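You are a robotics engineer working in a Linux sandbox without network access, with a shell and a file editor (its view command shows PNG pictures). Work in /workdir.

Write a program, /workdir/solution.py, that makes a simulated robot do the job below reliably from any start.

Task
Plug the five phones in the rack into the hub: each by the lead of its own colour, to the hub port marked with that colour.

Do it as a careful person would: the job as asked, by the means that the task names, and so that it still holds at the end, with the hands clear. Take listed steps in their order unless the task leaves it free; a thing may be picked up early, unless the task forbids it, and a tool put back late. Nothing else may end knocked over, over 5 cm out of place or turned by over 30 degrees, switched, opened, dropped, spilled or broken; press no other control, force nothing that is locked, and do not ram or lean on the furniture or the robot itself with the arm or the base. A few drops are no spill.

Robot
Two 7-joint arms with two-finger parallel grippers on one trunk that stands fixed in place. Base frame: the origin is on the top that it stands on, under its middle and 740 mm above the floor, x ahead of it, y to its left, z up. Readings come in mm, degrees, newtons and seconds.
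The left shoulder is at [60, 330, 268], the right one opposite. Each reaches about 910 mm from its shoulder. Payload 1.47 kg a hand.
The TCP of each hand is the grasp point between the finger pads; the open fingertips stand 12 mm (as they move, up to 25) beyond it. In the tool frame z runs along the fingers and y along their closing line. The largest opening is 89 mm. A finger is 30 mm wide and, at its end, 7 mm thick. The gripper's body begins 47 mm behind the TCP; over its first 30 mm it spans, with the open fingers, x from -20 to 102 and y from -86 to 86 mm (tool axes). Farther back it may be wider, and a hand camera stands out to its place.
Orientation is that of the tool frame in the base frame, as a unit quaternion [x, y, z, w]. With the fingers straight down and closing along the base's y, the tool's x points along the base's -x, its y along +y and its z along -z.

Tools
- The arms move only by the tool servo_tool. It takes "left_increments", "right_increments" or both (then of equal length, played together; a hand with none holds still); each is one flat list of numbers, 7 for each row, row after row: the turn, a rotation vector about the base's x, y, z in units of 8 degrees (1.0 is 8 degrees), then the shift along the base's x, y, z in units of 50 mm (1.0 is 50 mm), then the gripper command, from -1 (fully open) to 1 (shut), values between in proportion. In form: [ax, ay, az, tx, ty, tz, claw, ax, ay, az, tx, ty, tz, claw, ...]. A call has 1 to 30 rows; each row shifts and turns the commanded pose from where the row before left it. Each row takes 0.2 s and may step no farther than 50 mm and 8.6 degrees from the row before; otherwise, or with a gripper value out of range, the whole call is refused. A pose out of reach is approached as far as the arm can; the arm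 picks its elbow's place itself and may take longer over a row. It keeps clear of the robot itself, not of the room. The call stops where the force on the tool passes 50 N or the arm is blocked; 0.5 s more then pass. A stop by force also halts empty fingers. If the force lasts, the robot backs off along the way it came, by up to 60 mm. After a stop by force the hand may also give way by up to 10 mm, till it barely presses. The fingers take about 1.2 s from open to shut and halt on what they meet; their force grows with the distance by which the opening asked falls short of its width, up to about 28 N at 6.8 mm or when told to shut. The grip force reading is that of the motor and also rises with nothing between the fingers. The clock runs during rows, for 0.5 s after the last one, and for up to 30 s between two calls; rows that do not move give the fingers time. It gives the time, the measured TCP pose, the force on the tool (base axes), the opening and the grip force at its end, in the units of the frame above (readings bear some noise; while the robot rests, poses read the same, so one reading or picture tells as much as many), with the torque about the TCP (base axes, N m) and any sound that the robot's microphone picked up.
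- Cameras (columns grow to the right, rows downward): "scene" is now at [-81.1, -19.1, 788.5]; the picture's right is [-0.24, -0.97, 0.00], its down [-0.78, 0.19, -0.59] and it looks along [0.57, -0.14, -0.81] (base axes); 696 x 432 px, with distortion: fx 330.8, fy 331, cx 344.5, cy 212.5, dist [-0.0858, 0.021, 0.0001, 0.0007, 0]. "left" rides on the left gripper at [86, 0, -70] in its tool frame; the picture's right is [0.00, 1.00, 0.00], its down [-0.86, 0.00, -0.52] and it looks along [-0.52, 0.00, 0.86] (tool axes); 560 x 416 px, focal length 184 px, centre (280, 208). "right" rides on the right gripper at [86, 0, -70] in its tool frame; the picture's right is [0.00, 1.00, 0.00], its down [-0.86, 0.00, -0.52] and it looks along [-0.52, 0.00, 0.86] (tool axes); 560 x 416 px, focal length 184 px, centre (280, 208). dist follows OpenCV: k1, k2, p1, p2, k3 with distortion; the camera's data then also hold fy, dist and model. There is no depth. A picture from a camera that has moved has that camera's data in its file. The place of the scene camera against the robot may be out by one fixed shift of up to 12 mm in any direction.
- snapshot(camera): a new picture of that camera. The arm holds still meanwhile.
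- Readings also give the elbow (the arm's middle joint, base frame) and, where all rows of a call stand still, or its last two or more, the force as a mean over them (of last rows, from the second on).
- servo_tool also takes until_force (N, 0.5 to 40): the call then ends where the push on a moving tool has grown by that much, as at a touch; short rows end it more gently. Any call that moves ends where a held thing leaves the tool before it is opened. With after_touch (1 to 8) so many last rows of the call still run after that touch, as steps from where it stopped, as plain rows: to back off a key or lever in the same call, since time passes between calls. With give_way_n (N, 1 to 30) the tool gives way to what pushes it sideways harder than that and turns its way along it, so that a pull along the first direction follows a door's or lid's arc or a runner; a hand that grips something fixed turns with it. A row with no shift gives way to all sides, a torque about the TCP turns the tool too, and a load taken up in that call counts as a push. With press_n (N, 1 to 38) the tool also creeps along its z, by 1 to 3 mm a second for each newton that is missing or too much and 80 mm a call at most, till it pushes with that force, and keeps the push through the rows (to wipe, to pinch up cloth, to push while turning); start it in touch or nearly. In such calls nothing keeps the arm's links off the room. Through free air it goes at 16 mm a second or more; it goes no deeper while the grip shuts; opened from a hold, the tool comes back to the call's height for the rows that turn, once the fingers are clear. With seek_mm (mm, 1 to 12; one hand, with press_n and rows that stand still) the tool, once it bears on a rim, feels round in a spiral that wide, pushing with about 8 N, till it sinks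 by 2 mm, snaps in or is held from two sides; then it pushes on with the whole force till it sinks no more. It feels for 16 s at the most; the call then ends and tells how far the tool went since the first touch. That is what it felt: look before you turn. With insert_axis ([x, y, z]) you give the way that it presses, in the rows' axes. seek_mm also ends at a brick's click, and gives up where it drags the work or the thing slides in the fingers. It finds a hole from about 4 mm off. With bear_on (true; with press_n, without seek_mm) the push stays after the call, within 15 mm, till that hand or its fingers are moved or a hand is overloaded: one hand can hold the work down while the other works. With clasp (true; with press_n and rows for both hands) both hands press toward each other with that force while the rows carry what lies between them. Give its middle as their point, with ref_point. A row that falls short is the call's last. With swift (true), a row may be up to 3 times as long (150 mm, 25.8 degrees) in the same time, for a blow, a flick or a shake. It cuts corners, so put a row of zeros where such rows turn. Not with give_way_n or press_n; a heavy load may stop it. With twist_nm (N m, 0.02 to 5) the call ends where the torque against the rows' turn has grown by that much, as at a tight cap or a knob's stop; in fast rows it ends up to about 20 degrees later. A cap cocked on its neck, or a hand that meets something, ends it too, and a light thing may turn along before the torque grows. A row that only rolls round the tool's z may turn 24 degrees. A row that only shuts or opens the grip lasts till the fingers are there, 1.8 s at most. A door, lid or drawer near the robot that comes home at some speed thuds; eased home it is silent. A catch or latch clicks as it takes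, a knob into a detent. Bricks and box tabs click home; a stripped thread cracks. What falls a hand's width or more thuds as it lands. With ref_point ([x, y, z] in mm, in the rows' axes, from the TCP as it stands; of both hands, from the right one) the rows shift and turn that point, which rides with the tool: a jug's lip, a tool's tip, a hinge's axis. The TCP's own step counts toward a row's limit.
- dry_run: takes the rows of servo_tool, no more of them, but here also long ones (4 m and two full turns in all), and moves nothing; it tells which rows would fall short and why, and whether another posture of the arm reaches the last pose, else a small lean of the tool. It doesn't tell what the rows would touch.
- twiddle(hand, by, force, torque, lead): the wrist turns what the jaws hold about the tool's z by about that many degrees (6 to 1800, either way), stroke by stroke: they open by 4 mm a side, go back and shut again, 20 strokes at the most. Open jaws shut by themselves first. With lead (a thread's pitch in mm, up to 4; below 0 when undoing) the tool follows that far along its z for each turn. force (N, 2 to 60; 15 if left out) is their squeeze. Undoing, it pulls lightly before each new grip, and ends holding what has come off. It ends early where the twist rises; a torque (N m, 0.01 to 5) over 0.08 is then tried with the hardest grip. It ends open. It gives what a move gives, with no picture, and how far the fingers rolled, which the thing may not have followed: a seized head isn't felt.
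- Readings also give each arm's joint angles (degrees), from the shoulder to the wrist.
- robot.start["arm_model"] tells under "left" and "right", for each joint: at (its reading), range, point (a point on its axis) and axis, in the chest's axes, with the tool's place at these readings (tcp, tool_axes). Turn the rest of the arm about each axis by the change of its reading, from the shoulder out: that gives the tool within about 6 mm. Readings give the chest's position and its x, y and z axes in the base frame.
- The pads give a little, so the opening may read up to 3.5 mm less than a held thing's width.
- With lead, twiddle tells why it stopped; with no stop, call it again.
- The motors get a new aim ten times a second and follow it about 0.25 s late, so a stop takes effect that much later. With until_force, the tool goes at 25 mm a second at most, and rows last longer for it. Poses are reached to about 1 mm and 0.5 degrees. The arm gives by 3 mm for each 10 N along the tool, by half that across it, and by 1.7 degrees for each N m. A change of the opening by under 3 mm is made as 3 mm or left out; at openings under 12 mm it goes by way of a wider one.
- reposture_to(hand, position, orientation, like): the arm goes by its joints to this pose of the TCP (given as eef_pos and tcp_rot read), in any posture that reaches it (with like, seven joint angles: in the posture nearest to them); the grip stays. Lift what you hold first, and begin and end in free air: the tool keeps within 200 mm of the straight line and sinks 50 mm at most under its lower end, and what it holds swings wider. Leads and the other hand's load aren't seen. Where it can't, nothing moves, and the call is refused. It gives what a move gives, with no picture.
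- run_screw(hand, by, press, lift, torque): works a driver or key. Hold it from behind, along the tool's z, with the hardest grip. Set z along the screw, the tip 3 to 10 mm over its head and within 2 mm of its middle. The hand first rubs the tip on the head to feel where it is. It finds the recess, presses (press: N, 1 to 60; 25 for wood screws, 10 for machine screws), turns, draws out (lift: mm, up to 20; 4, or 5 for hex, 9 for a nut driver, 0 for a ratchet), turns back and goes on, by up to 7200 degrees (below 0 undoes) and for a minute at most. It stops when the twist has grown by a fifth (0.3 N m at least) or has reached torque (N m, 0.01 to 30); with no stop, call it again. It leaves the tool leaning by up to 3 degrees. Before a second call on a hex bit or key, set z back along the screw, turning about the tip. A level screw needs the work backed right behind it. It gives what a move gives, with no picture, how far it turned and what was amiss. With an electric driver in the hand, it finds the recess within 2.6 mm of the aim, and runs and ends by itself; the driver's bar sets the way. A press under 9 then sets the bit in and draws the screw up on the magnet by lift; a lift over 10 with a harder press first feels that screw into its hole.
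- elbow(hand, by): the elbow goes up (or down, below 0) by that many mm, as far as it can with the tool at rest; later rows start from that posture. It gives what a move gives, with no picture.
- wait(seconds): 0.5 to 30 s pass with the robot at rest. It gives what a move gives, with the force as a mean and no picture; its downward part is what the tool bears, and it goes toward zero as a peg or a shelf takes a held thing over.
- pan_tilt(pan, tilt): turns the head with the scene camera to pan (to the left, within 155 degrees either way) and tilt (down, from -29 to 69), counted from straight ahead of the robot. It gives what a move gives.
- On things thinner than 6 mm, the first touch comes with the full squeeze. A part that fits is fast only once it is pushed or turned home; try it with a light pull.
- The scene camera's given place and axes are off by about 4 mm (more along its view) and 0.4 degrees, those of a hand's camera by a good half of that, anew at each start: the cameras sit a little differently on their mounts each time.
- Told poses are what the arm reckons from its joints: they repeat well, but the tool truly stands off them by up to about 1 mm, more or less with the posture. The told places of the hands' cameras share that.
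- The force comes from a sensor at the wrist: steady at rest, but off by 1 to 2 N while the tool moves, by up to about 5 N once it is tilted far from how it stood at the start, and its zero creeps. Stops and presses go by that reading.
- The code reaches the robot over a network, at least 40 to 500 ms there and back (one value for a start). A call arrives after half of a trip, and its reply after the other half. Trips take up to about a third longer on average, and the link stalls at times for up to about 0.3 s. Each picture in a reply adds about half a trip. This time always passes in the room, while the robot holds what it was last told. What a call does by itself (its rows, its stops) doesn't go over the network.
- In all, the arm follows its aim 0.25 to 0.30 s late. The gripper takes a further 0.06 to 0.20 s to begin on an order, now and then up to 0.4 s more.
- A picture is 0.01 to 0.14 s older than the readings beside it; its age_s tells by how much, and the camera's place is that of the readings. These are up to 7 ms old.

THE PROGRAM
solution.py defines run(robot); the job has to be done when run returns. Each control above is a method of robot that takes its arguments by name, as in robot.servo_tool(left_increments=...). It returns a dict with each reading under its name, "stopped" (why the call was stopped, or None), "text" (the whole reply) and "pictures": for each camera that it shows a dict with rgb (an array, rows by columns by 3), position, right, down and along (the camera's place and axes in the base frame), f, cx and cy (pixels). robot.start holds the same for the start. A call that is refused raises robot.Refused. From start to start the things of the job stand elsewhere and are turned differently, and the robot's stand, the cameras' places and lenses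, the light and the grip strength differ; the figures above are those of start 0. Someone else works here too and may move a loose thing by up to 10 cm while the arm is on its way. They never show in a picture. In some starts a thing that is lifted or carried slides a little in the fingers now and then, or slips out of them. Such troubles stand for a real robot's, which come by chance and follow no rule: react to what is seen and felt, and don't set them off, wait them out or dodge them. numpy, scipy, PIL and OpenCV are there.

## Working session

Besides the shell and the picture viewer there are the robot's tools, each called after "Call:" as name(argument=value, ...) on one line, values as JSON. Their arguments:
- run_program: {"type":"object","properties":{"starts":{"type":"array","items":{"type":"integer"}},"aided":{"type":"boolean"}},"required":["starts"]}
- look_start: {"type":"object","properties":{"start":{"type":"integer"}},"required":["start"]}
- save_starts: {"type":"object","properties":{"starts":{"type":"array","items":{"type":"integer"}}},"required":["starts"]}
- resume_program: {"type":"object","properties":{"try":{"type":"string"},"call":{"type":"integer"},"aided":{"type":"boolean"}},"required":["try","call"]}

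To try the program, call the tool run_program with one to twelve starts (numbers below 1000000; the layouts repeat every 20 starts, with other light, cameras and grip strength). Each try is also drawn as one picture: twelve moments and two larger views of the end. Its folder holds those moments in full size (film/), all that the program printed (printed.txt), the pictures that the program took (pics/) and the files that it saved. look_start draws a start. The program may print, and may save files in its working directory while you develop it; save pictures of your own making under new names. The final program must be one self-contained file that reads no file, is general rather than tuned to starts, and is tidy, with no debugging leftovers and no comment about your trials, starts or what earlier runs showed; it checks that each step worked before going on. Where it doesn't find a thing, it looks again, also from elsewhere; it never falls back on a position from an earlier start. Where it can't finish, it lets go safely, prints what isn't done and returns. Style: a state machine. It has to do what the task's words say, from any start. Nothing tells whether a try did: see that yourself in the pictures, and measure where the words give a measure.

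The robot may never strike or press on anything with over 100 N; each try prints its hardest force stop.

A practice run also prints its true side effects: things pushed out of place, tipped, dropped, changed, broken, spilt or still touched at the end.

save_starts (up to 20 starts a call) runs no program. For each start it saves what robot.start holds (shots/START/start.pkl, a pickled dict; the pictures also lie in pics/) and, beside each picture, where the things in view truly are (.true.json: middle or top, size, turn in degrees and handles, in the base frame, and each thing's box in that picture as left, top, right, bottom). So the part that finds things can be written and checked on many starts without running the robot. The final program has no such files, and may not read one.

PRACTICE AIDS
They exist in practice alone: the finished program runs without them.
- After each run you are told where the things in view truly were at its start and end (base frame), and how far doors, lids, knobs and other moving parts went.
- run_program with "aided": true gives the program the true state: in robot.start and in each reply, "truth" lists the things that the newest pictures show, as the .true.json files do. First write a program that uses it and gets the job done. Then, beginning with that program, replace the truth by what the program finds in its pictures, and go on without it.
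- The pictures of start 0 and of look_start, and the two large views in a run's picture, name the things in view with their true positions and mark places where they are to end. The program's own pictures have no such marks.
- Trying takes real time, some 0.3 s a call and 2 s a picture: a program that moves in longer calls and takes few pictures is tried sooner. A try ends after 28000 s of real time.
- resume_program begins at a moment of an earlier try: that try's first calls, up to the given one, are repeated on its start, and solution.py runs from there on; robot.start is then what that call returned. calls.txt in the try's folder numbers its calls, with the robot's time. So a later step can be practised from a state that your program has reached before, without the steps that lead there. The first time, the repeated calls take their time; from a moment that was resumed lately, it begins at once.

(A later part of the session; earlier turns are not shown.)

```bash
cd /workdir && wc -l dev/src/*.py dev/hooks.py && cat dev/src/10_geometry.py dev/src/20_picture.py
```

```text
  122 dev/src/10_geometry.py
  136 dev/src/20_picture.py
  138 dev/src/30_rack.py
   93 dev/src/40_plug.py
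  155 dev/src/50_arm.py
   67 dev/src/60_insert.py
  482 dev/src/70_task.py
   98 dev/hooks.py
 1291 total
"""Plugs the five phones in the rack into the hub, each by the lead of its colour.

Each lead is done in two jobs: its flat plug goes into the hub, then its small
plug goes into the phone. A state machine takes every job through finding,
gripping, carrying, aiming, pushing home and checking. Units: mm, degrees, N.

Rack axes: a points out of the sockets, b to the left along the rack, z up; the
origin is on the table under the hub's middle. Plug axes: x runs from the tip to
the cable, z is up; the origin is the middle of the plastic body.
"""
from contextlib import suppress
from dataclasses import dataclass
from enum import Enum, auto
from itertools import combinations

import cv2
import numpy as np
from scipy.optimize import least_squares, linear_sum_assignment
from scipy.spatial.transform import Rotation

UP = np.array([0.0, 0.0, 1.0])
FLAT = np.array([1.0, 1.0, 0.0])
HUES = {"red": 0.0, "yellow": 48.0, "green": 127.0, "blue": 220.0, "purple": 273.0}

PORT_SLOTS = (-104.0, -52.0, 0.0, 52.0, 104.0)
PHONE_SLOTS = (-176.0, -88.0, 0.0, 88.0, 176.0)
HUB_FRONT, HUB_TOP, PORT_HEIGHT = 35.0, 104.0, 88.0
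PHONE_FRONT, PHONE_TOP, SOCKET_HEIGHT = 116.0, 56.0, 49.0
MARK_MIDDLE, MARK_HALF, STRIPE_HEIGHT, STRIPE_HALF = 22.4, (11.0, 17.5), 101.0, 2.0
RACK_BACK, RACK_FRONT, RACK_HALF_WIDTH = -45.0, 135.0, 246.0


@dataclass(frozen=True)
class Kind:
    """One of a lead's two plugs: the size of its body, and the length and thickness of its tip."""
    name: str
    length: float
    width: float
    height: float
    tip: float
    tip_height: float

    @property
    def outline(self):
        """Half the size of the sharp box that looks like the rounded body."""
        return np.array([self.length, self.width - 0.7, self.height - 1.9]) / 2

    @property
    def nose(self):
        return np.array([-self.length / 2 - self.tip, 0.0, 0.0])

    def resting_tip_height(self, pitch, roll):
        """How high the middle of the tip is when the plug rests on its front edge."""
        pitch, roll = np.abs(np.sin(np.radians([pitch, roll])))
        return max(self.height / 2 + self.width / 2 * roll - self.tip * pitch, self.tip_height / 2)


FLAT_PLUG = Kind("flat", 23.0, 16.0, 8.4, 10.0, 4.5)
SMALL_PLUG = Kind("small", 21.0, 12.4, 7.6, 7.0, 2.6)


def wrap(angle):
    return (angle + 180.0) % 360.0 - 180.0


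def turned(yaw, pitch=0.0, roll=0.0):
    """Rotation matrix; a positive pitch raises the x axis."""
    return Rotation.from_euler("ZYX", [yaw, -pitch, roll], degrees=True).as_matrix()


def angles_of(rotation):
    yaw, pitch, roll = Rotation.from_matrix(rotation).as_euler("ZYX", degrees=True)
    return np.array([yaw, -pitch, roll])


def heading(yaw):
    return np.array([np.cos(np.radians(yaw)), np.sin(np.radians(yaw)), 0.0])


def bearing(vector):
    return float(np.degrees(np.arctan2(vector[1], vector[0])))


def rectangle(middle, half_u, half_v):
    middle, half_u, half_v = (np.asarray(v, float) for v in (middle, half_u, half_v))
    return np.array([middle - half_u - half_v, middle + half_u - half_v,
                     middle + half_u + half_v, middle - half_u + half_v])


def box(low, high):
    return np.array([[x, y, z] for x in (low[0], high[0]) for y in (low[1], high[1]) for z in (low[2], high[2])], float)


@dataclass
class Pose:
    pos: np.ndarray
    rot: np.ndarray

    def to_world(self, local):
        return np.asarray(local, float) @ self.rot.T + self.pos

    def to_local(self, world):
        return (np.asarray(world, float) - self.pos) @ self.rot

    def carrying(self, inner):
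        return Pose(self.to_world(inner.pos), self.rot @ inner.rot)

    def relative(self, other):
        return Pose(self.to_local(other.pos), self.rot.T @ other.rot)

    def inverse(self):
        return Pose(-self.pos @ self.rot, self.rot.T)

    @property
    def yaw(self):
        return bearing(self.rot[:, 0])

    @property
    def pitch(self):
        return float(np.degrees(np.arcsin(np.clip(self.rot[2, 0], -1, 1))))


# ------------------------------------------------------------------ pictures

def told_camera(data):
    axes = np.column_stack([data["right"], data["down"], data["along"]])
    return Pose(np.array(data["position"], float), Rotation.from_matrix(axes).as_matrix())


class Picture:
    """A white-balanced picture with its camera's pose and, if a hand carries it, that hand's."""

    def __init__(self, data, camera=None, hand=None, opening=0.0):
        self.data, self.hand, self.opening = data, hand, opening
        self.camera = camera or told_camera(data)
        rgb = np.asarray(data["rgb"], np.float32)
        light = rgb.mean(2)
        plain = (np.ptp(rgb, axis=2) < 0.3 * light) & (rgb.max(2) < 250)
        bright = plain & (light >= np.percentile(light[plain], 55))
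        self.rgb = rgb * (200.0 / np.median(rgb[bright], axis=0)).astype(np.float32)
        red, green, blue = self.rgb.transpose(2, 0, 1)
        self.chroma = np.dstack([red - (green + blue) / 2, (green - blue) * np.float32(np.sqrt(0.75))])
        self.shape = light.shape
        self._tints, self._shares = {}, {}

    def project(self, points):
        """Pixel places (column, row) of points in the base frame."""
        local = self.camera.to_local(points)
        depth = np.maximum(local[..., 2], 1e-3)
        x, y = np.clip(local[..., 0] / depth, -9, 9), np.clip(local[..., 1] / depth, -9, 9)
        if "dist" in self.data:
            k1, k2, p1, p2, k3 = self.data["dist"]
            r2 = x * x + y * y
            gain = 1 + r2 * (k1 + r2 * (k2 + r2 * k3))
            x, y = (x * gain + 2 * p1 * x * y + p2 * (r2 + 2 * x * x),
                    y * gain + 2 * p2 * x * y + p1 * (r2 + 2 * y * y))
        focal = self.data["f"]
        return np.stack([self.data["cx"] - 0.5 + focal * x,
                         self.data["cy"] - 0.5 + self.data.get("fy", focal) * y], -1)

    def tint(self, colour):
        """How much of the colour each pixel holds; greys and other colours give nothing."""
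        if colour not in self._tints:
            hue = heading(HUES[colour]).astype(np.float32)
            along = self.chroma @ hue[:2]
            across = np.abs(self.chroma @ np.array([-hue[1], hue[0]]))
            self._tints[colour] = np.maximum(along - 3.0 * np.maximum(across - 0.25 * along - 3.0, 0), 0)
        return self._tints[colour]

    def share(self, colour):
        """The colour's cover of each pixel, from 0 to 1, evened out over light and shade."""
        if colour not in self._shares:
            tint = cv2.GaussianBlur(self.tint(colour), (0, 0), 0.6)
            level = cv2.GaussianBlur(cv2.dilate(tint, np.ones((5, 5))), (0, 0), 1.0)
            floor = 45.0 if colour == "yellow" else 24.0
            self._shares[colour] = np.clip(2.0 * tint / np.maximum(level, floor) - 0.6, 0, 1)
        return self._shares[colour]

    def sample(self, image, points):
        """The image's values where these points (rows by columns by 3) appear."""
        pixels = self.project(points).astype(np.float32)
        return cv2.remap(image, pixels[..., 0], pixels[..., 1], cv2.INTER_LINEAR)

    def outline(self, points, grow=0):
        """A mask of the points' convex outline."""
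        mask = np.zeros(self.shape, np.uint8)
        hull = cv2.convexHull(np.round(self.project(points)).astype(np.int32))
        cv2.fillConvexPoly(mask, hull, 1)
        if grow:
            cv2.polylines(mask, [hull], True, 1, 2 * grow + 1)
        return mask.astype(bool)

    def gripper(self, grow=2):
        """A mask of the hand that carries the camera, for openings up to 40 mm."""
        mask = np.zeros(self.shape, bool)
        if self.hand is not None:
            half = self.opening / 2
            finger = [(half, -25), (half + 7, -25), (half, 15), (half + 15, 12)]
            lever = [(half + 2, 12), (half + 16, 12), (half + 2, 50), (62, 50)]
            parts = [[(x, side * y, z) for x in (-15, 15) for y, z in part] for part in (finger, lever) for side in (-1, 1)]
            for part in parts + [box((-20, -50, 50), (35, 50, 80))]:
                mask |= self.outline(self.hand.to_world(part), grow)
        return mask


def ground_grid(low, high, step, height):
    """Level points between two corners; rows run along x, columns along y."""
    x, y = np.meshgrid(np.arange(low[0], high[0], step), np.arange(low[1], high[1], step), indexing="ij")
    return np.dstack([x, y, np.full_like(x, height, dtype=float)])


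class Patch:
    """Some pixels of one picture and their tint, to be explained by the faces of a model."""

    def __init__(self, picture, image, region, faintest):
        rows, columns = np.nonzero(region)
        self.picture, self.pixels = picture, np.column_stack([columns, rows]).astype(float)
        self.values = image[region].astype(float)
        self.level = np.percentile(self.values, 85) if len(self.values) >= 30 else 0.0
        self.shows = self.level > faintest

    def cover(self, quad, blur=1.15):
        """How much of each pixel a convex four-cornered face covers in a soft picture."""
        sides = quad[[1, 2, 3, 0]] - quad
        sense = np.sign(sides[0, 0] * sides[1, 1] - sides[0, 1] * sides[1, 0])
        inward = sense * sides[:, ::-1] * (-1, 1) / (np.hypot(sides[:, :1], sides[:, 1:]) + 1e-9)
        inside = np.tanh((self.pixels @ inward.T - (quad * inward).sum(1)) / blur) / 2
        return np.maximum(inside[:, 0] + inside[:, 2], 0) * np.maximum(inside[:, 1] + inside[:, 3], 0)

    def errors(self, layers):
        """What is left when the faces' layers are mixed to match the tint, in alike strengths."""
        layers = np.column_stack(layers)
        total = layers.sum(1)
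        level = max(total @ self.values / (total @ total + 1e-6), 0.5 * self.level)
        pull = 1.5 * np.eye(layers.shape[1])
        strengths = np.linalg.solve(layers.T @ layers + pull, layers.T @ self.values + pull.diagonal() * level)
        return (layers @ np.maximum(strengths, 0.35 * level) - self.values) / self.level


def solve(misfits, start, spread):
    """The change that explains the patches best. spread: each part's likely size, 0 to keep it fixed."""
    spread = np.asarray(spread, float)
    free, change = spread > 0, np.array(start, float)

    def errors(trial):
        change[free] = trial
        pixels = np.concatenate(misfits(change))
        softened = pixels * np.sqrt(2 / (1 + np.hypot(1, pixels / 0.15)))
        return np.concatenate([softened, 0.25 * trial / spread[free]])

    change[free] = least_squares(errors, change[free], x_scale=np.sqrt(spread[free]), max_nfev=20, ftol=1e-4, xtol=1e-4).x
    return change


def root_mean_square(values):
    return float(np.sqrt(np.mean(np.square(values))))
```

```bash
cd /workdir && cat dev/src/30_rack.py dev/src/40_plug.py
```

```text
# ---------------------------------------------------------------------- rack

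@dataclass
class Rack:
    """Where the rack stands, and the b of each colour's hub port and phone."""
    pose: Pose
    ports: dict
    phones: dict

    def point(self, a, b, z=0.0):
        return self.pose.to_world((a, b, z))

    def socket(self, colour, kind):
        """The mouth of the socket that takes this plug, in rack axes."""
        if kind is FLAT_PLUG:
            return np.array([HUB_FRONT, self.ports[colour], PORT_HEIGHT])
        return np.array([PHONE_FRONT, self.phones[colour], SOCKET_HEIGHT])

    def distance(self, point):
        """How far a point lies outside the rack's footprint."""
        a, b, _ = self.pose.to_local(point)
        return float(np.hypot(max(RACK_BACK - a, a - RACK_FRONT, 0), max(abs(b) - RACK_HALF_WIDTH, 0)))

    def coloured_parts(self, picture, colour, grow=3):
        """A mask of the rim of the phone's case and of the hub's mark that share a lead's colour."""
        phone, port = self.phones[colour], self.ports[colour]
        parts = [box((20, phone - 39, 41), (PHONE_FRONT, phone - 32, PHONE_TOP)),
                 box((20, phone + 32, 41), (PHONE_FRONT, phone + 39, PHONE_TOP)),
                 box((PHONE_FRONT - 12, phone - 39, 41), (PHONE_FRONT + 1, phone + 39, PHONE_TOP)),
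                 box((8, port - 19, 95), (HUB_FRONT, port + 19, HUB_TOP))]
        return np.any([picture.outline(self.pose.to_world(part), grow) for part in parts], axis=0)


def spot_rack(pictures):
    """The rack's rough pose from the row of five coloured marks, or None."""
    step, best, found = 4.0, 2.6, None
    grid = ground_grid((-320, -560), (320, 560), step, HUB_TOP)
    for picture in pictures:
        for yaw in range(-42, 43, 3):
            points = Pose(np.array([400.0, 0.0, 0.0]), turned(yaw)).to_world(grid)
            marks = []
            for colour in HUES:
                view = picture.sample(picture.share(colour), points)
                around = (cv2.boxFilter(view, -1, (15, 11), normalize=False)
                          - cv2.boxFilter(view, -1, (11, 9), normalize=False)) / 66
                marks.append(cv2.blur(view, (9, 5)) - 1.5 * around)
            slots = np.array([np.roll(marks, -round(b / step), axis=2) for b in PORT_SLOTS])
            score = np.minimum(slots.max(0).sum(0), slots.max(1).sum(0))
            peak = np.unravel_index(score.argmax(), score.shape)
            if score[peak] > best:
                best, found = score[peak], Pose((points[peak] - MARK_MIDDLE * heading(yaw)) * FLAT, turned(yaw))
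    return found


def read_colours(pictures, pose, slots, low, high, height):
    """Gives each colour the slot whose patch, between two corners, shows it best."""
    seen = np.zeros((len(HUES), len(slots)))
    for picture in pictures:
        for row, colour in enumerate(HUES):
            share = picture.share(colour)
            for column, b in enumerate(slots):
                patch = pose.to_world(ground_grid(low, high, 1.5, height) + (0, b, 0))
                seen[row, column] = max(seen[row, column], picture.sample(share, patch).mean())
    rows, columns = linear_sum_assignment(-seen)
    if seen[rows, columns].min() < 0.2:
        return None
    return {colour: slots[column] for colour, column in zip(HUES, columns)}


def read_rack(pictures, pose):
    ports = read_colours(pictures, pose, PORT_SLOTS, (14, -12), (29, 13), HUB_TOP)
    phones = read_colours(pictures, pose, PHONE_SLOTS, (PHONE_FRONT - 9, -25), (PHONE_FRONT + 1, 26), PHONE_TOP)
    return Rack(pose, ports, phones) if ports and phones else None


class MarkPatch(Patch):
    """One of the hub's marks, with the stripe below it on the hub's front."""

    def __init__(self, picture, colour, pose, b, margin, hidden):
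        self.top = rectangle((MARK_MIDDLE, b, HUB_TOP), (MARK_HALF[0], 0, 0), (0, MARK_HALF[1], 0))
        self.stripe = rectangle((HUB_FRONT, b, STRIPE_HEIGHT), (0, 0, STRIPE_HALF), (0, MARK_HALF[1], 0))
        super().__init__(picture, picture.share(colour), picture.outline(pose.to_world(self.top), margin) & ~hidden, 0.5)

    def misfit(self, pose):
        layers = [self.cover(self.picture.project(pose.to_world(self.top)))]
        if pose.to_local(self.picture.camera.pos)[0] > HUB_FRONT + 5:
            layers.append(self.cover(self.picture.project(pose.to_world(self.stripe))))
        return self.errors(layers)


def fit_rack(pictures, rack, calibrate=False, hidden=None):
    """Fits the marks to one camera's pictures and gives the rack's pose, or None.

    To calibrate, the camera's place on its hand is fitted too and put right in the pictures.
    """
    free = 9 if calibrate else 3
    spread = np.array([30, 30, 10, 2, 2, 2, 0.3, 0.3, 0.3])[:free]
    cameras, change = [picture.camera for picture in pictures], np.zeros(free)

    def pose_at(change):
        return Pose(rack.pose.pos + (change[0], change[1], 0), turned(rack.pose.yaw + change[2]))

    def misfits(change):
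        if calibrate:
            correction = Pose(change[3:6], Rotation.from_rotvec(change[6:], degrees=True).as_matrix())
            for picture, camera in zip(pictures, cameras):
                picture.camera = camera.carrying(correction)
        pose = pose_at(change)
        return [patch.misfit(pose) for patch in patches]

    for margin in (8, 3):
        patches = []
        for picture in pictures:
            mask = picture.gripper(6 if calibrate else 2) | (False if hidden is None else hidden)
            patches += [MarkPatch(picture, colour, pose_at(change), b, margin, mask) for colour, b in rack.ports.items()]
        patches = [patch for patch in patches if patch.shows]
        if len(patches) < 2:
            return None
        change = solve(misfits, change, spread)
        matched = sum(root_mean_square(misfit) < 0.2 for misfit in misfits(change))
    return pose_at(change) if matched >= max(2, 0.5 * len(patches)) else None


def measure_socket(picture, rack, colour):
    """How far along b the phone's socket shows from its place in the rack, or None."""
    step, mouth = 0.25, rack.socket(colour, SMALL_PLUG)
    z, b = np.mgrid[-7:7 + step:step, -14:14 + step:step]
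    points = rack.pose.to_world(mouth + np.dstack([np.zeros_like(b), b, z]))
    face = picture.sample(picture.tint(colour), points)
    z, b = np.mgrid[-4.5:4.5 + step:step, -8:8 + step:step]
    hole = (1 - np.tanh((np.abs(b) - 5.5) / 0.8)) * (1 - np.tanh((np.abs(z) - 2.9) / 1.1))
    match = cv2.matchTemplate(face, -hole.astype(np.float32), cv2.TM_CCOEFF_NORMED)
    row, column = np.unravel_index(match.argmax(), match.shape)
    if match[row, column] < 0.75:
        return None
    return (column - (match.shape[1] - 1) / 2) * step


# --------------------------------------------------------------------- plugs

RELIEF_LENGTH, RELIEF_RADIUS = 8.0, 2.8


@dataclass
class Sighting:
    """A plug's pose as fitted to pictures; misfit is the mean error as a share of its colour."""
    kind: Kind
    pose: Pose
    misfit: float


class PlugPatch(Patch):
    """A plug's body and the root of its cable in one picture."""

    def __init__(self, picture, colour, kind, pose, margin, hidden):
        self.half = kind.outline
        region = picture.outline(pose.to_world(box(-self.half, self.half)), margin) & ~hidden
        super().__init__(picture, picture.tint(colour), region, 6.0)

    def misfit(self, pose):
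        """One layer stands for each half of each face of the body, and one for the cable's root."""
        eye, spans = pose.to_local(self.picture.camera.pos), np.diag(self.half)
        across = np.cross(eye, (1.0, 0.0, 0.0))
        across *= RELIEF_RADIUS / (np.linalg.norm(across) + 1e-9)
        quads = [rectangle(np.sign(eye[axis]) * spans[axis], spans[axis - 1], spans[axis - 2]) for axis in range(3)]
        quads.append(rectangle(spans[0] + (RELIEF_LENGTH - 1, 0, 0), (RELIEF_LENGTH, 0, 0), across))
        quads = self.picture.project(pose.to_world(np.array(quads)))
        front, back = self.picture.project(pose.to_world([-spans[0], spans[0]]))
        rearward = np.clip((self.pixels - front) @ (back - front) / ((back - front) @ (back - front) + 1.0), 0, 1)
        end, side, top = (self.cover(quads[axis]) * (abs(eye[axis]) > self.half[axis]) for axis in range(3))
        root = self.cover(quads[3])
        if eye[0] > 0:
            end, side, top = end * (1 - root), side * (1 - root), top * (1 - root)
        else:
            root = root * np.clip(1 - end - side - top, 0, 1)
        return self.errors([end, root, side * rearward, side * (1 - rearward), top * rearward, top * (1 - rearward)])


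def fit_plug(pictures, colour, kind, guess, spread, hidden=None, margins=(6, 3)):
    """Fits the plug's box to the pictures. spread: trust in the guess's x, y, z, yaw, pitch, roll."""
    start = angles_of(guess.rot)
    level_axes, change = turned(start[0]), np.zeros(6)
    hidden = hidden or [picture.gripper() for picture in pictures]

    def pose_at(change):
        return Pose(guess.pos + level_axes @ change[:3], turned(*(start + change[3:])))

    def misfits(change):
        pose = pose_at(change)
        return [patch.misfit(pose) for patch in patches]

    for margin in margins:
        patches = [PlugPatch(picture, colour, kind, pose_at(change), margin, mask) for picture, mask in zip(pictures, hidden)]
        patches = [patch for patch in patches if patch.shows]
        if 2 * len(patches) <= len(pictures):
            return Sighting(kind, guess, 1.0)
        change = solve(misfits, change, spread)
    return Sighting(kind, pose_at(change), float(np.mean([root_mean_square(misfit) for misfit in misfits(change)])))


def thick_places(pictures, colour, hidden, middle, heights):
    """Places where all pictures show a lump of the colour with a cable leaving it: rough plug poses."""
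    step = 2.0
    shares = [picture.share(colour) * ~mask for picture, mask in zip(pictures, hidden)]

    def common(points):
        return np.min([picture.sample(share, points) for picture, share in zip(pictures, shares)], axis=0)

    grid = ground_grid(middle - 280, middle + 280, step, 0.0)
    lumps = np.array([cv2.GaussianBlur(common(grid + z * UP), (0, 0), 4.0 / step) - 0.001 * z for z in heights])
    best, level = lumps.max(0), lumps.argmax(0)
    peaks = np.argwhere((best == cv2.dilate(best, np.ones((21, 21)))) & (best > 0.55))
    yaws, found = np.arange(0, 360, 10), []
    rings = np.array([[radius * heading(yaw) for yaw in yaws] for radius in (15, 18, 21, 24, 27)])
    for row, column in sorted(peaks, key=lambda peak: -best[tuple(peak)]):
        centre = grid[row, column] + heights[level[row, column]] * UP
        around = np.mean([picture.sample(share, centre + rings) for picture, share in zip(pictures, shares)], axis=0)
        if around[2:].mean() < 0.25:
            found.append(Pose(centre, turned(yaws[around.mean(0).argmax()])))
    return found[:4]


def spot_plugs(pictures, colour, kinds, hidden, middle, heights=(7.0,)):
    """The lead's plugs that the pictures show, each as a list of its fits, best kind first."""
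    plugs = []
    for guess in thick_places(pictures, colour, hidden, middle, heights):
        fits = [fit_plug(pictures, colour, kind, guess, (8, 8, 3, 30, 10, 5), hidden, (4, 2)) for kind in kinds]
        plugs.append(sorted(fits, key=lambda fit: fit.misfit))
    return sorted((fits for fits in plugs if fits[0].misfit < 0.25), key=lambda fits: fits[0].misfit)
```

```bash
cd /workdir && cat dev/src/50_arm.py dev/src/60_insert.py
```

```text
# ---------------------------------------------------------------------- arms

FLIP = np.diag([1.0, -1.0, -1.0])
FULL_OPENING, FINGERTIP, FINGER_HALF_WIDTH, FINGER_THICKNESS = 88.8, 25.0, 15.0, 7.0
SHOULDER_HEIGHT, ARM_LENGTH, WRIST_HEIGHT, WRIST_OFFSET = 268.0, 638.0, 247.0, 76.0
PICK_OPENING, CLEAR_HEIGHT = 28.0, 170.0


class Setback(Exception):
    """A step did not work; the state machine recovers from it."""


def claw_for(opening):
    return 1 - 2 * opening / FULL_OPENING


class Arm:
    """One arm, steered by its hand frame: at the TCP, x toward the camera, z up the fingers."""

    def __init__(self, robot, name):
        self.robot, self.name = robot, name
        self.side = 1.0 if name == "left" else -1.0
        self.shoulder = np.array([60.0, 330.0 * self.side, SHOULDER_HEIGHT])
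        self.claw = claw_for(PICK_OPENING)
        self.read(robot.start)
        self.lens = self.hand.relative(told_camera(robot.start["pictures"][name]))

    def read(self, reply):
        self.hand = Pose(np.array(reply[f"{self.name}_eef_pos"], float),
                         Rotation.from_quat(reply[f"{self.name}_tcp_rot"]).as_matrix() @ FLIP)
        self.force = np.array(reply[f"{self.name}_force"], float)
        self.opening = reply[f"{self.name}_opening"]
        self.joints = np.array(reply[f"{self.name}_joint angles"], float)
        self.stopped, self.heard = reply.get("stopped"), str(reply.get("heard") or "")

    @property
    def pos(self):
        return self.hand.pos

    @property
    def yaw(self):
        """The hand's yaw, counted on past half a turn as the wrist is wound."""
        wound = bearing(self.pos - self.shoulder) + self.side * self.joints[6]
        return wound + wrap(self.hand.yaw - wound)

    def easiest_yaw(self, point, yaw):
        """The same heading, counted so that the wrist is least wound at that point."""
        straight = bearing(point - self.shoulder)
        return straight + wrap(yaw - straight)

    def within_reach(self, point, yaw=0.0, pitch=0.0, roll=0.0):
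        """The nearest place at the same height that the hand gets to in this attitude."""
        outward, fingers = heading(bearing(point - self.shoulder)), turned(yaw, pitch, roll)[:, 2]
        point = point + outward * max((240.0 if point[2] > 60 else 218.0) - (point - self.shoulder) @ outward, 0.0)
        for _ in range(400):
            span = point + WRIST_HEIGHT * fingers - self.shoulder
            if np.hypot(np.linalg.norm(np.cross(span, fingers)) - WRIST_OFFSET, span @ fingers) < ARM_LENGTH:
                break
            point = point - 2.0 * outward
        return point

    def reaches(self, point, *attitude):
        return np.linalg.norm(self.within_reach(point, *attitude) - point) < 1.0

    def lowest(self):
        """The height of the fingertips' lowest corner."""
        half = np.array([FINGER_HALF_WIDTH, self.opening / 2 + FINGER_THICKNESS, 0.0])
        return self.hand.to_world(box(-half, half) - FINGERTIP * UP)[:, 2].min()

    def play(self, rows, **limits):
        for first in range(0, len(rows), 30):
            numbers = [float(value) for row in rows[first:first + 30] for value in (*row, self.claw)]
            self.read(self.robot.servo_tool(**{f"{self.name}_increments": numbers}, **limits))
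            if self.stopped:
                break

    def travel(self, *waypoints, step=40.0, turn=8.0, **limits):
        """Goes through (position, yaw[, pitch[, roll]]) waypoints; tells whether it got to the last."""
        pos, rot, rows = self.pos, self.hand.rot, []
        angles = np.array([self.yaw, *angles_of(rot)[1:]])
        for goal, *attitude in waypoints:
            change = np.array([*attitude, 0.0, 0.0][:3]) - angles
            count = int(max(np.linalg.norm(goal - pos) / step, np.abs(change).sum() / turn)) + 1
            for k in range(1, count + 1):
                following = turned(*(angles + change * k / count))
                rows.append([*Rotation.from_matrix(following @ rot.T).as_rotvec(degrees=True) / 8, *(goal - pos) / count / 50])
                rot = following
            pos, angles = np.array(goal, float), angles + change
        self.play(rows, **limits)
        return not self.stopped and np.linalg.norm(self.pos - pos) < 8.0

    def go(self, *waypoints, **options):
        if not self.travel(*waypoints, **options):
            raise Setback(f"the {self.name} arm was held up")

    def swing(self, *waypoints, **options):
        """Like go, but waypoints out of reach are drawn in toward the shoulder."""
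        self.go(*[(self.within_reach(*waypoint), *waypoint[1:]) for waypoint in waypoints], **options)

    def lower(self, waypoint):
        """Goes down gently to a pose, stopping at whatever is in the way."""
        if self.pos[2] - waypoint[0][2] > 2:
            self.go(waypoint, step=5, until_force=10)

    def shift(self, offset, step=30.0, **limits):
        count = int(np.linalg.norm(offset) / step) + 1
        self.play([[0, 0, 0, *np.asarray(offset) / count / 50]] * count, **limits)

    def settle(self, goal, tolerance=0.4):
        for _ in range(3):
            if np.abs(goal - self.pos).max() < tolerance:
                break
            self.shift(0.9 * (goal - self.pos))

    def rise(self, height):
        if self.pos[2] < height - 2:
            self.travel((self.within_reach(self.pos * FLAT + height * UP), self.yaw), step=25)

    def fly(self, goal, yaw):
        """Takes the empty hand to a pose, passing over everything on the table."""
        goal = self.within_reach(goal)
        if np.linalg.norm((goal - self.pos)[:2]) > 20 or abs(yaw - self.yaw) > 10:
            self.rise(CLEAR_HEIGHT)
            self.go((self.within_reach(goal * FLAT + max(goal[2], CLEAR_HEIGHT) * UP), yaw), step=45)
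        if np.linalg.norm(goal - self.pos) > 3:
            self.go((goal, yaw), step=25)

    def unwind(self):
        """Brings an elbow that has swung aside back up over the hand."""
        if abs(self.joints[2]) > 55 and self.pos[2] > 200:
            facing = bearing(self.pos - self.shoulder)
            like = [facing, 0.0, 0.0, 110.0, 0.0, 70.0, float(np.clip(self.side * (self.yaw - facing), -170, 170))]
            orientation = Rotation.from_matrix(self.hand.rot @ FLIP).as_quat().tolist()
            with suppress(self.robot.Refused):
                self.read(self.robot.reposture_to(hand=self.name, position=self.pos.tolist(),
                                                  orientation=orientation, like=like))

    def park(self):
        home = np.array([290.0, 450.0 * self.side, 300.0])
        if np.linalg.norm(self.pos - home) > 10:
            self.fly(home, 0.0)
            self.unwind()

    def grip(self, opening):
        self.claw = claw_for(opening)
        self.play([[0.0] * 6])

    def pause(self, seconds):
        self.read(self.robot.wait(seconds=seconds))

    def look(self):
        data = self.robot.snapshot(camera=self.name)["pictures"][self.name]
        return Picture(data, self.hand.carrying(self.lens), self.hand, self.opening)


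# ----------------------------------------------------------------- inserting

TOUCH_FORCE, PROBE_FORCE, HARDEST_PUSH = 2.5, 11.0, 30.0


class Insertion:
    """Feels for a socket with the held plug, likeliest spot first, and pushes the plug home."""

    def __init__(self, arm, kind, axes, target, attitude, doubt):
        """target: the TCP with the plug's tip at the mouth; doubt: how unsure that is along b and z."""
        self.arm, self.kind, self.axes, self.target, self.attitude = arm, kind, axes, target, attitude
        self.z, self.b = np.mgrid[-7:7.1:0.25, -5:5.1:0.25]
        self.belief = (1 + ((self.b / doubt[0]) ** 2 + (self.z / doubt[1]) ** 2) / 4) ** -3.0
        self.face, self.touch, self.sunk = None, None, 0.0

    def place(self):
        return (self.arm.pos - self.target) @ self.axes

    def likeliest(self):
        gain = cv2.GaussianBlur(cv2.blur(self.belief, (7, 7)), (0, 0), 1.5)
        spot = np.unravel_index(gain.argmax(), gain.shape)
        return np.array([0.0, self.b[spot], self.z[spot]])

    def press(self, force_limit):
        """Pushes on, giving way sideways, and harder the deeper the tip sinks; tells whether it clicked.

        The arm is left unloaded.
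        """
        arm, self.touch, self.sunk = self.arm, None, 0.0
        rest, aim, step = arm.force, arm.pos, np.array([-4.0, 0.0, 0.0])
        for _ in range(30):
            arm.shift(self.axes @ step, step=2.1)
            aim, force, place = aim + self.axes @ step, (arm.force - rest) @ self.axes, self.place()
            if self.touch is None and force[0] > TOUCH_FORCE:
                self.touch = place
                face = place[0] if self.face is None else max(self.face, place[0])
            if self.touch is not None:
                self.sunk = face - place[0] - 0.05 * force[0]
            too_hard = force[0] > min(force_limit + 5.0 * self.sunk, HARDEST_PUSH)
            if "snap" in arm.heard or arm.stopped or too_hard or place[0] < -self.kind.tip - 7:
                break
            step = np.array([-1.8, 0.3 * force[1], 0.3 * force[2]])
        clicked = "snap" in arm.heard
        if not arm.stopped:
            arm.shift(arm.pos - aim, step=4)
        return clicked or "snap" in arm.heard

    def probe(self, spot, force_limit):
        """Tries one spot, and learns from a miss."""
        arm = self.arm
        standoff = 4.0 if self.face is None else self.face + 3.0
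        start = self.target + self.axes @ (spot + (standoff, 0.0, -0.4))
        arm.go((start, *self.attitude), step=5)
        arm.settle(start)
        if self.press(force_limit):
            return True
        arm.shift(self.axes[:, 0] * (standoff - 1.0 - self.place()[0]), step=4)
        if self.touch is None or self.sunk > self.kind.tip - 3:
            raise Setback("the plug went in without clicking home")
        self.face = self.touch[0]
        self.belief[(np.abs(self.b - self.touch[1]) < 0.9) & (np.abs(self.z - self.touch[2]) < 0.9)] *= 0.12
        return False

    def search(self):
        return any(self.probe(self.likeliest(), PROBE_FORCE + 0.4 * count) for count in range(14))
```

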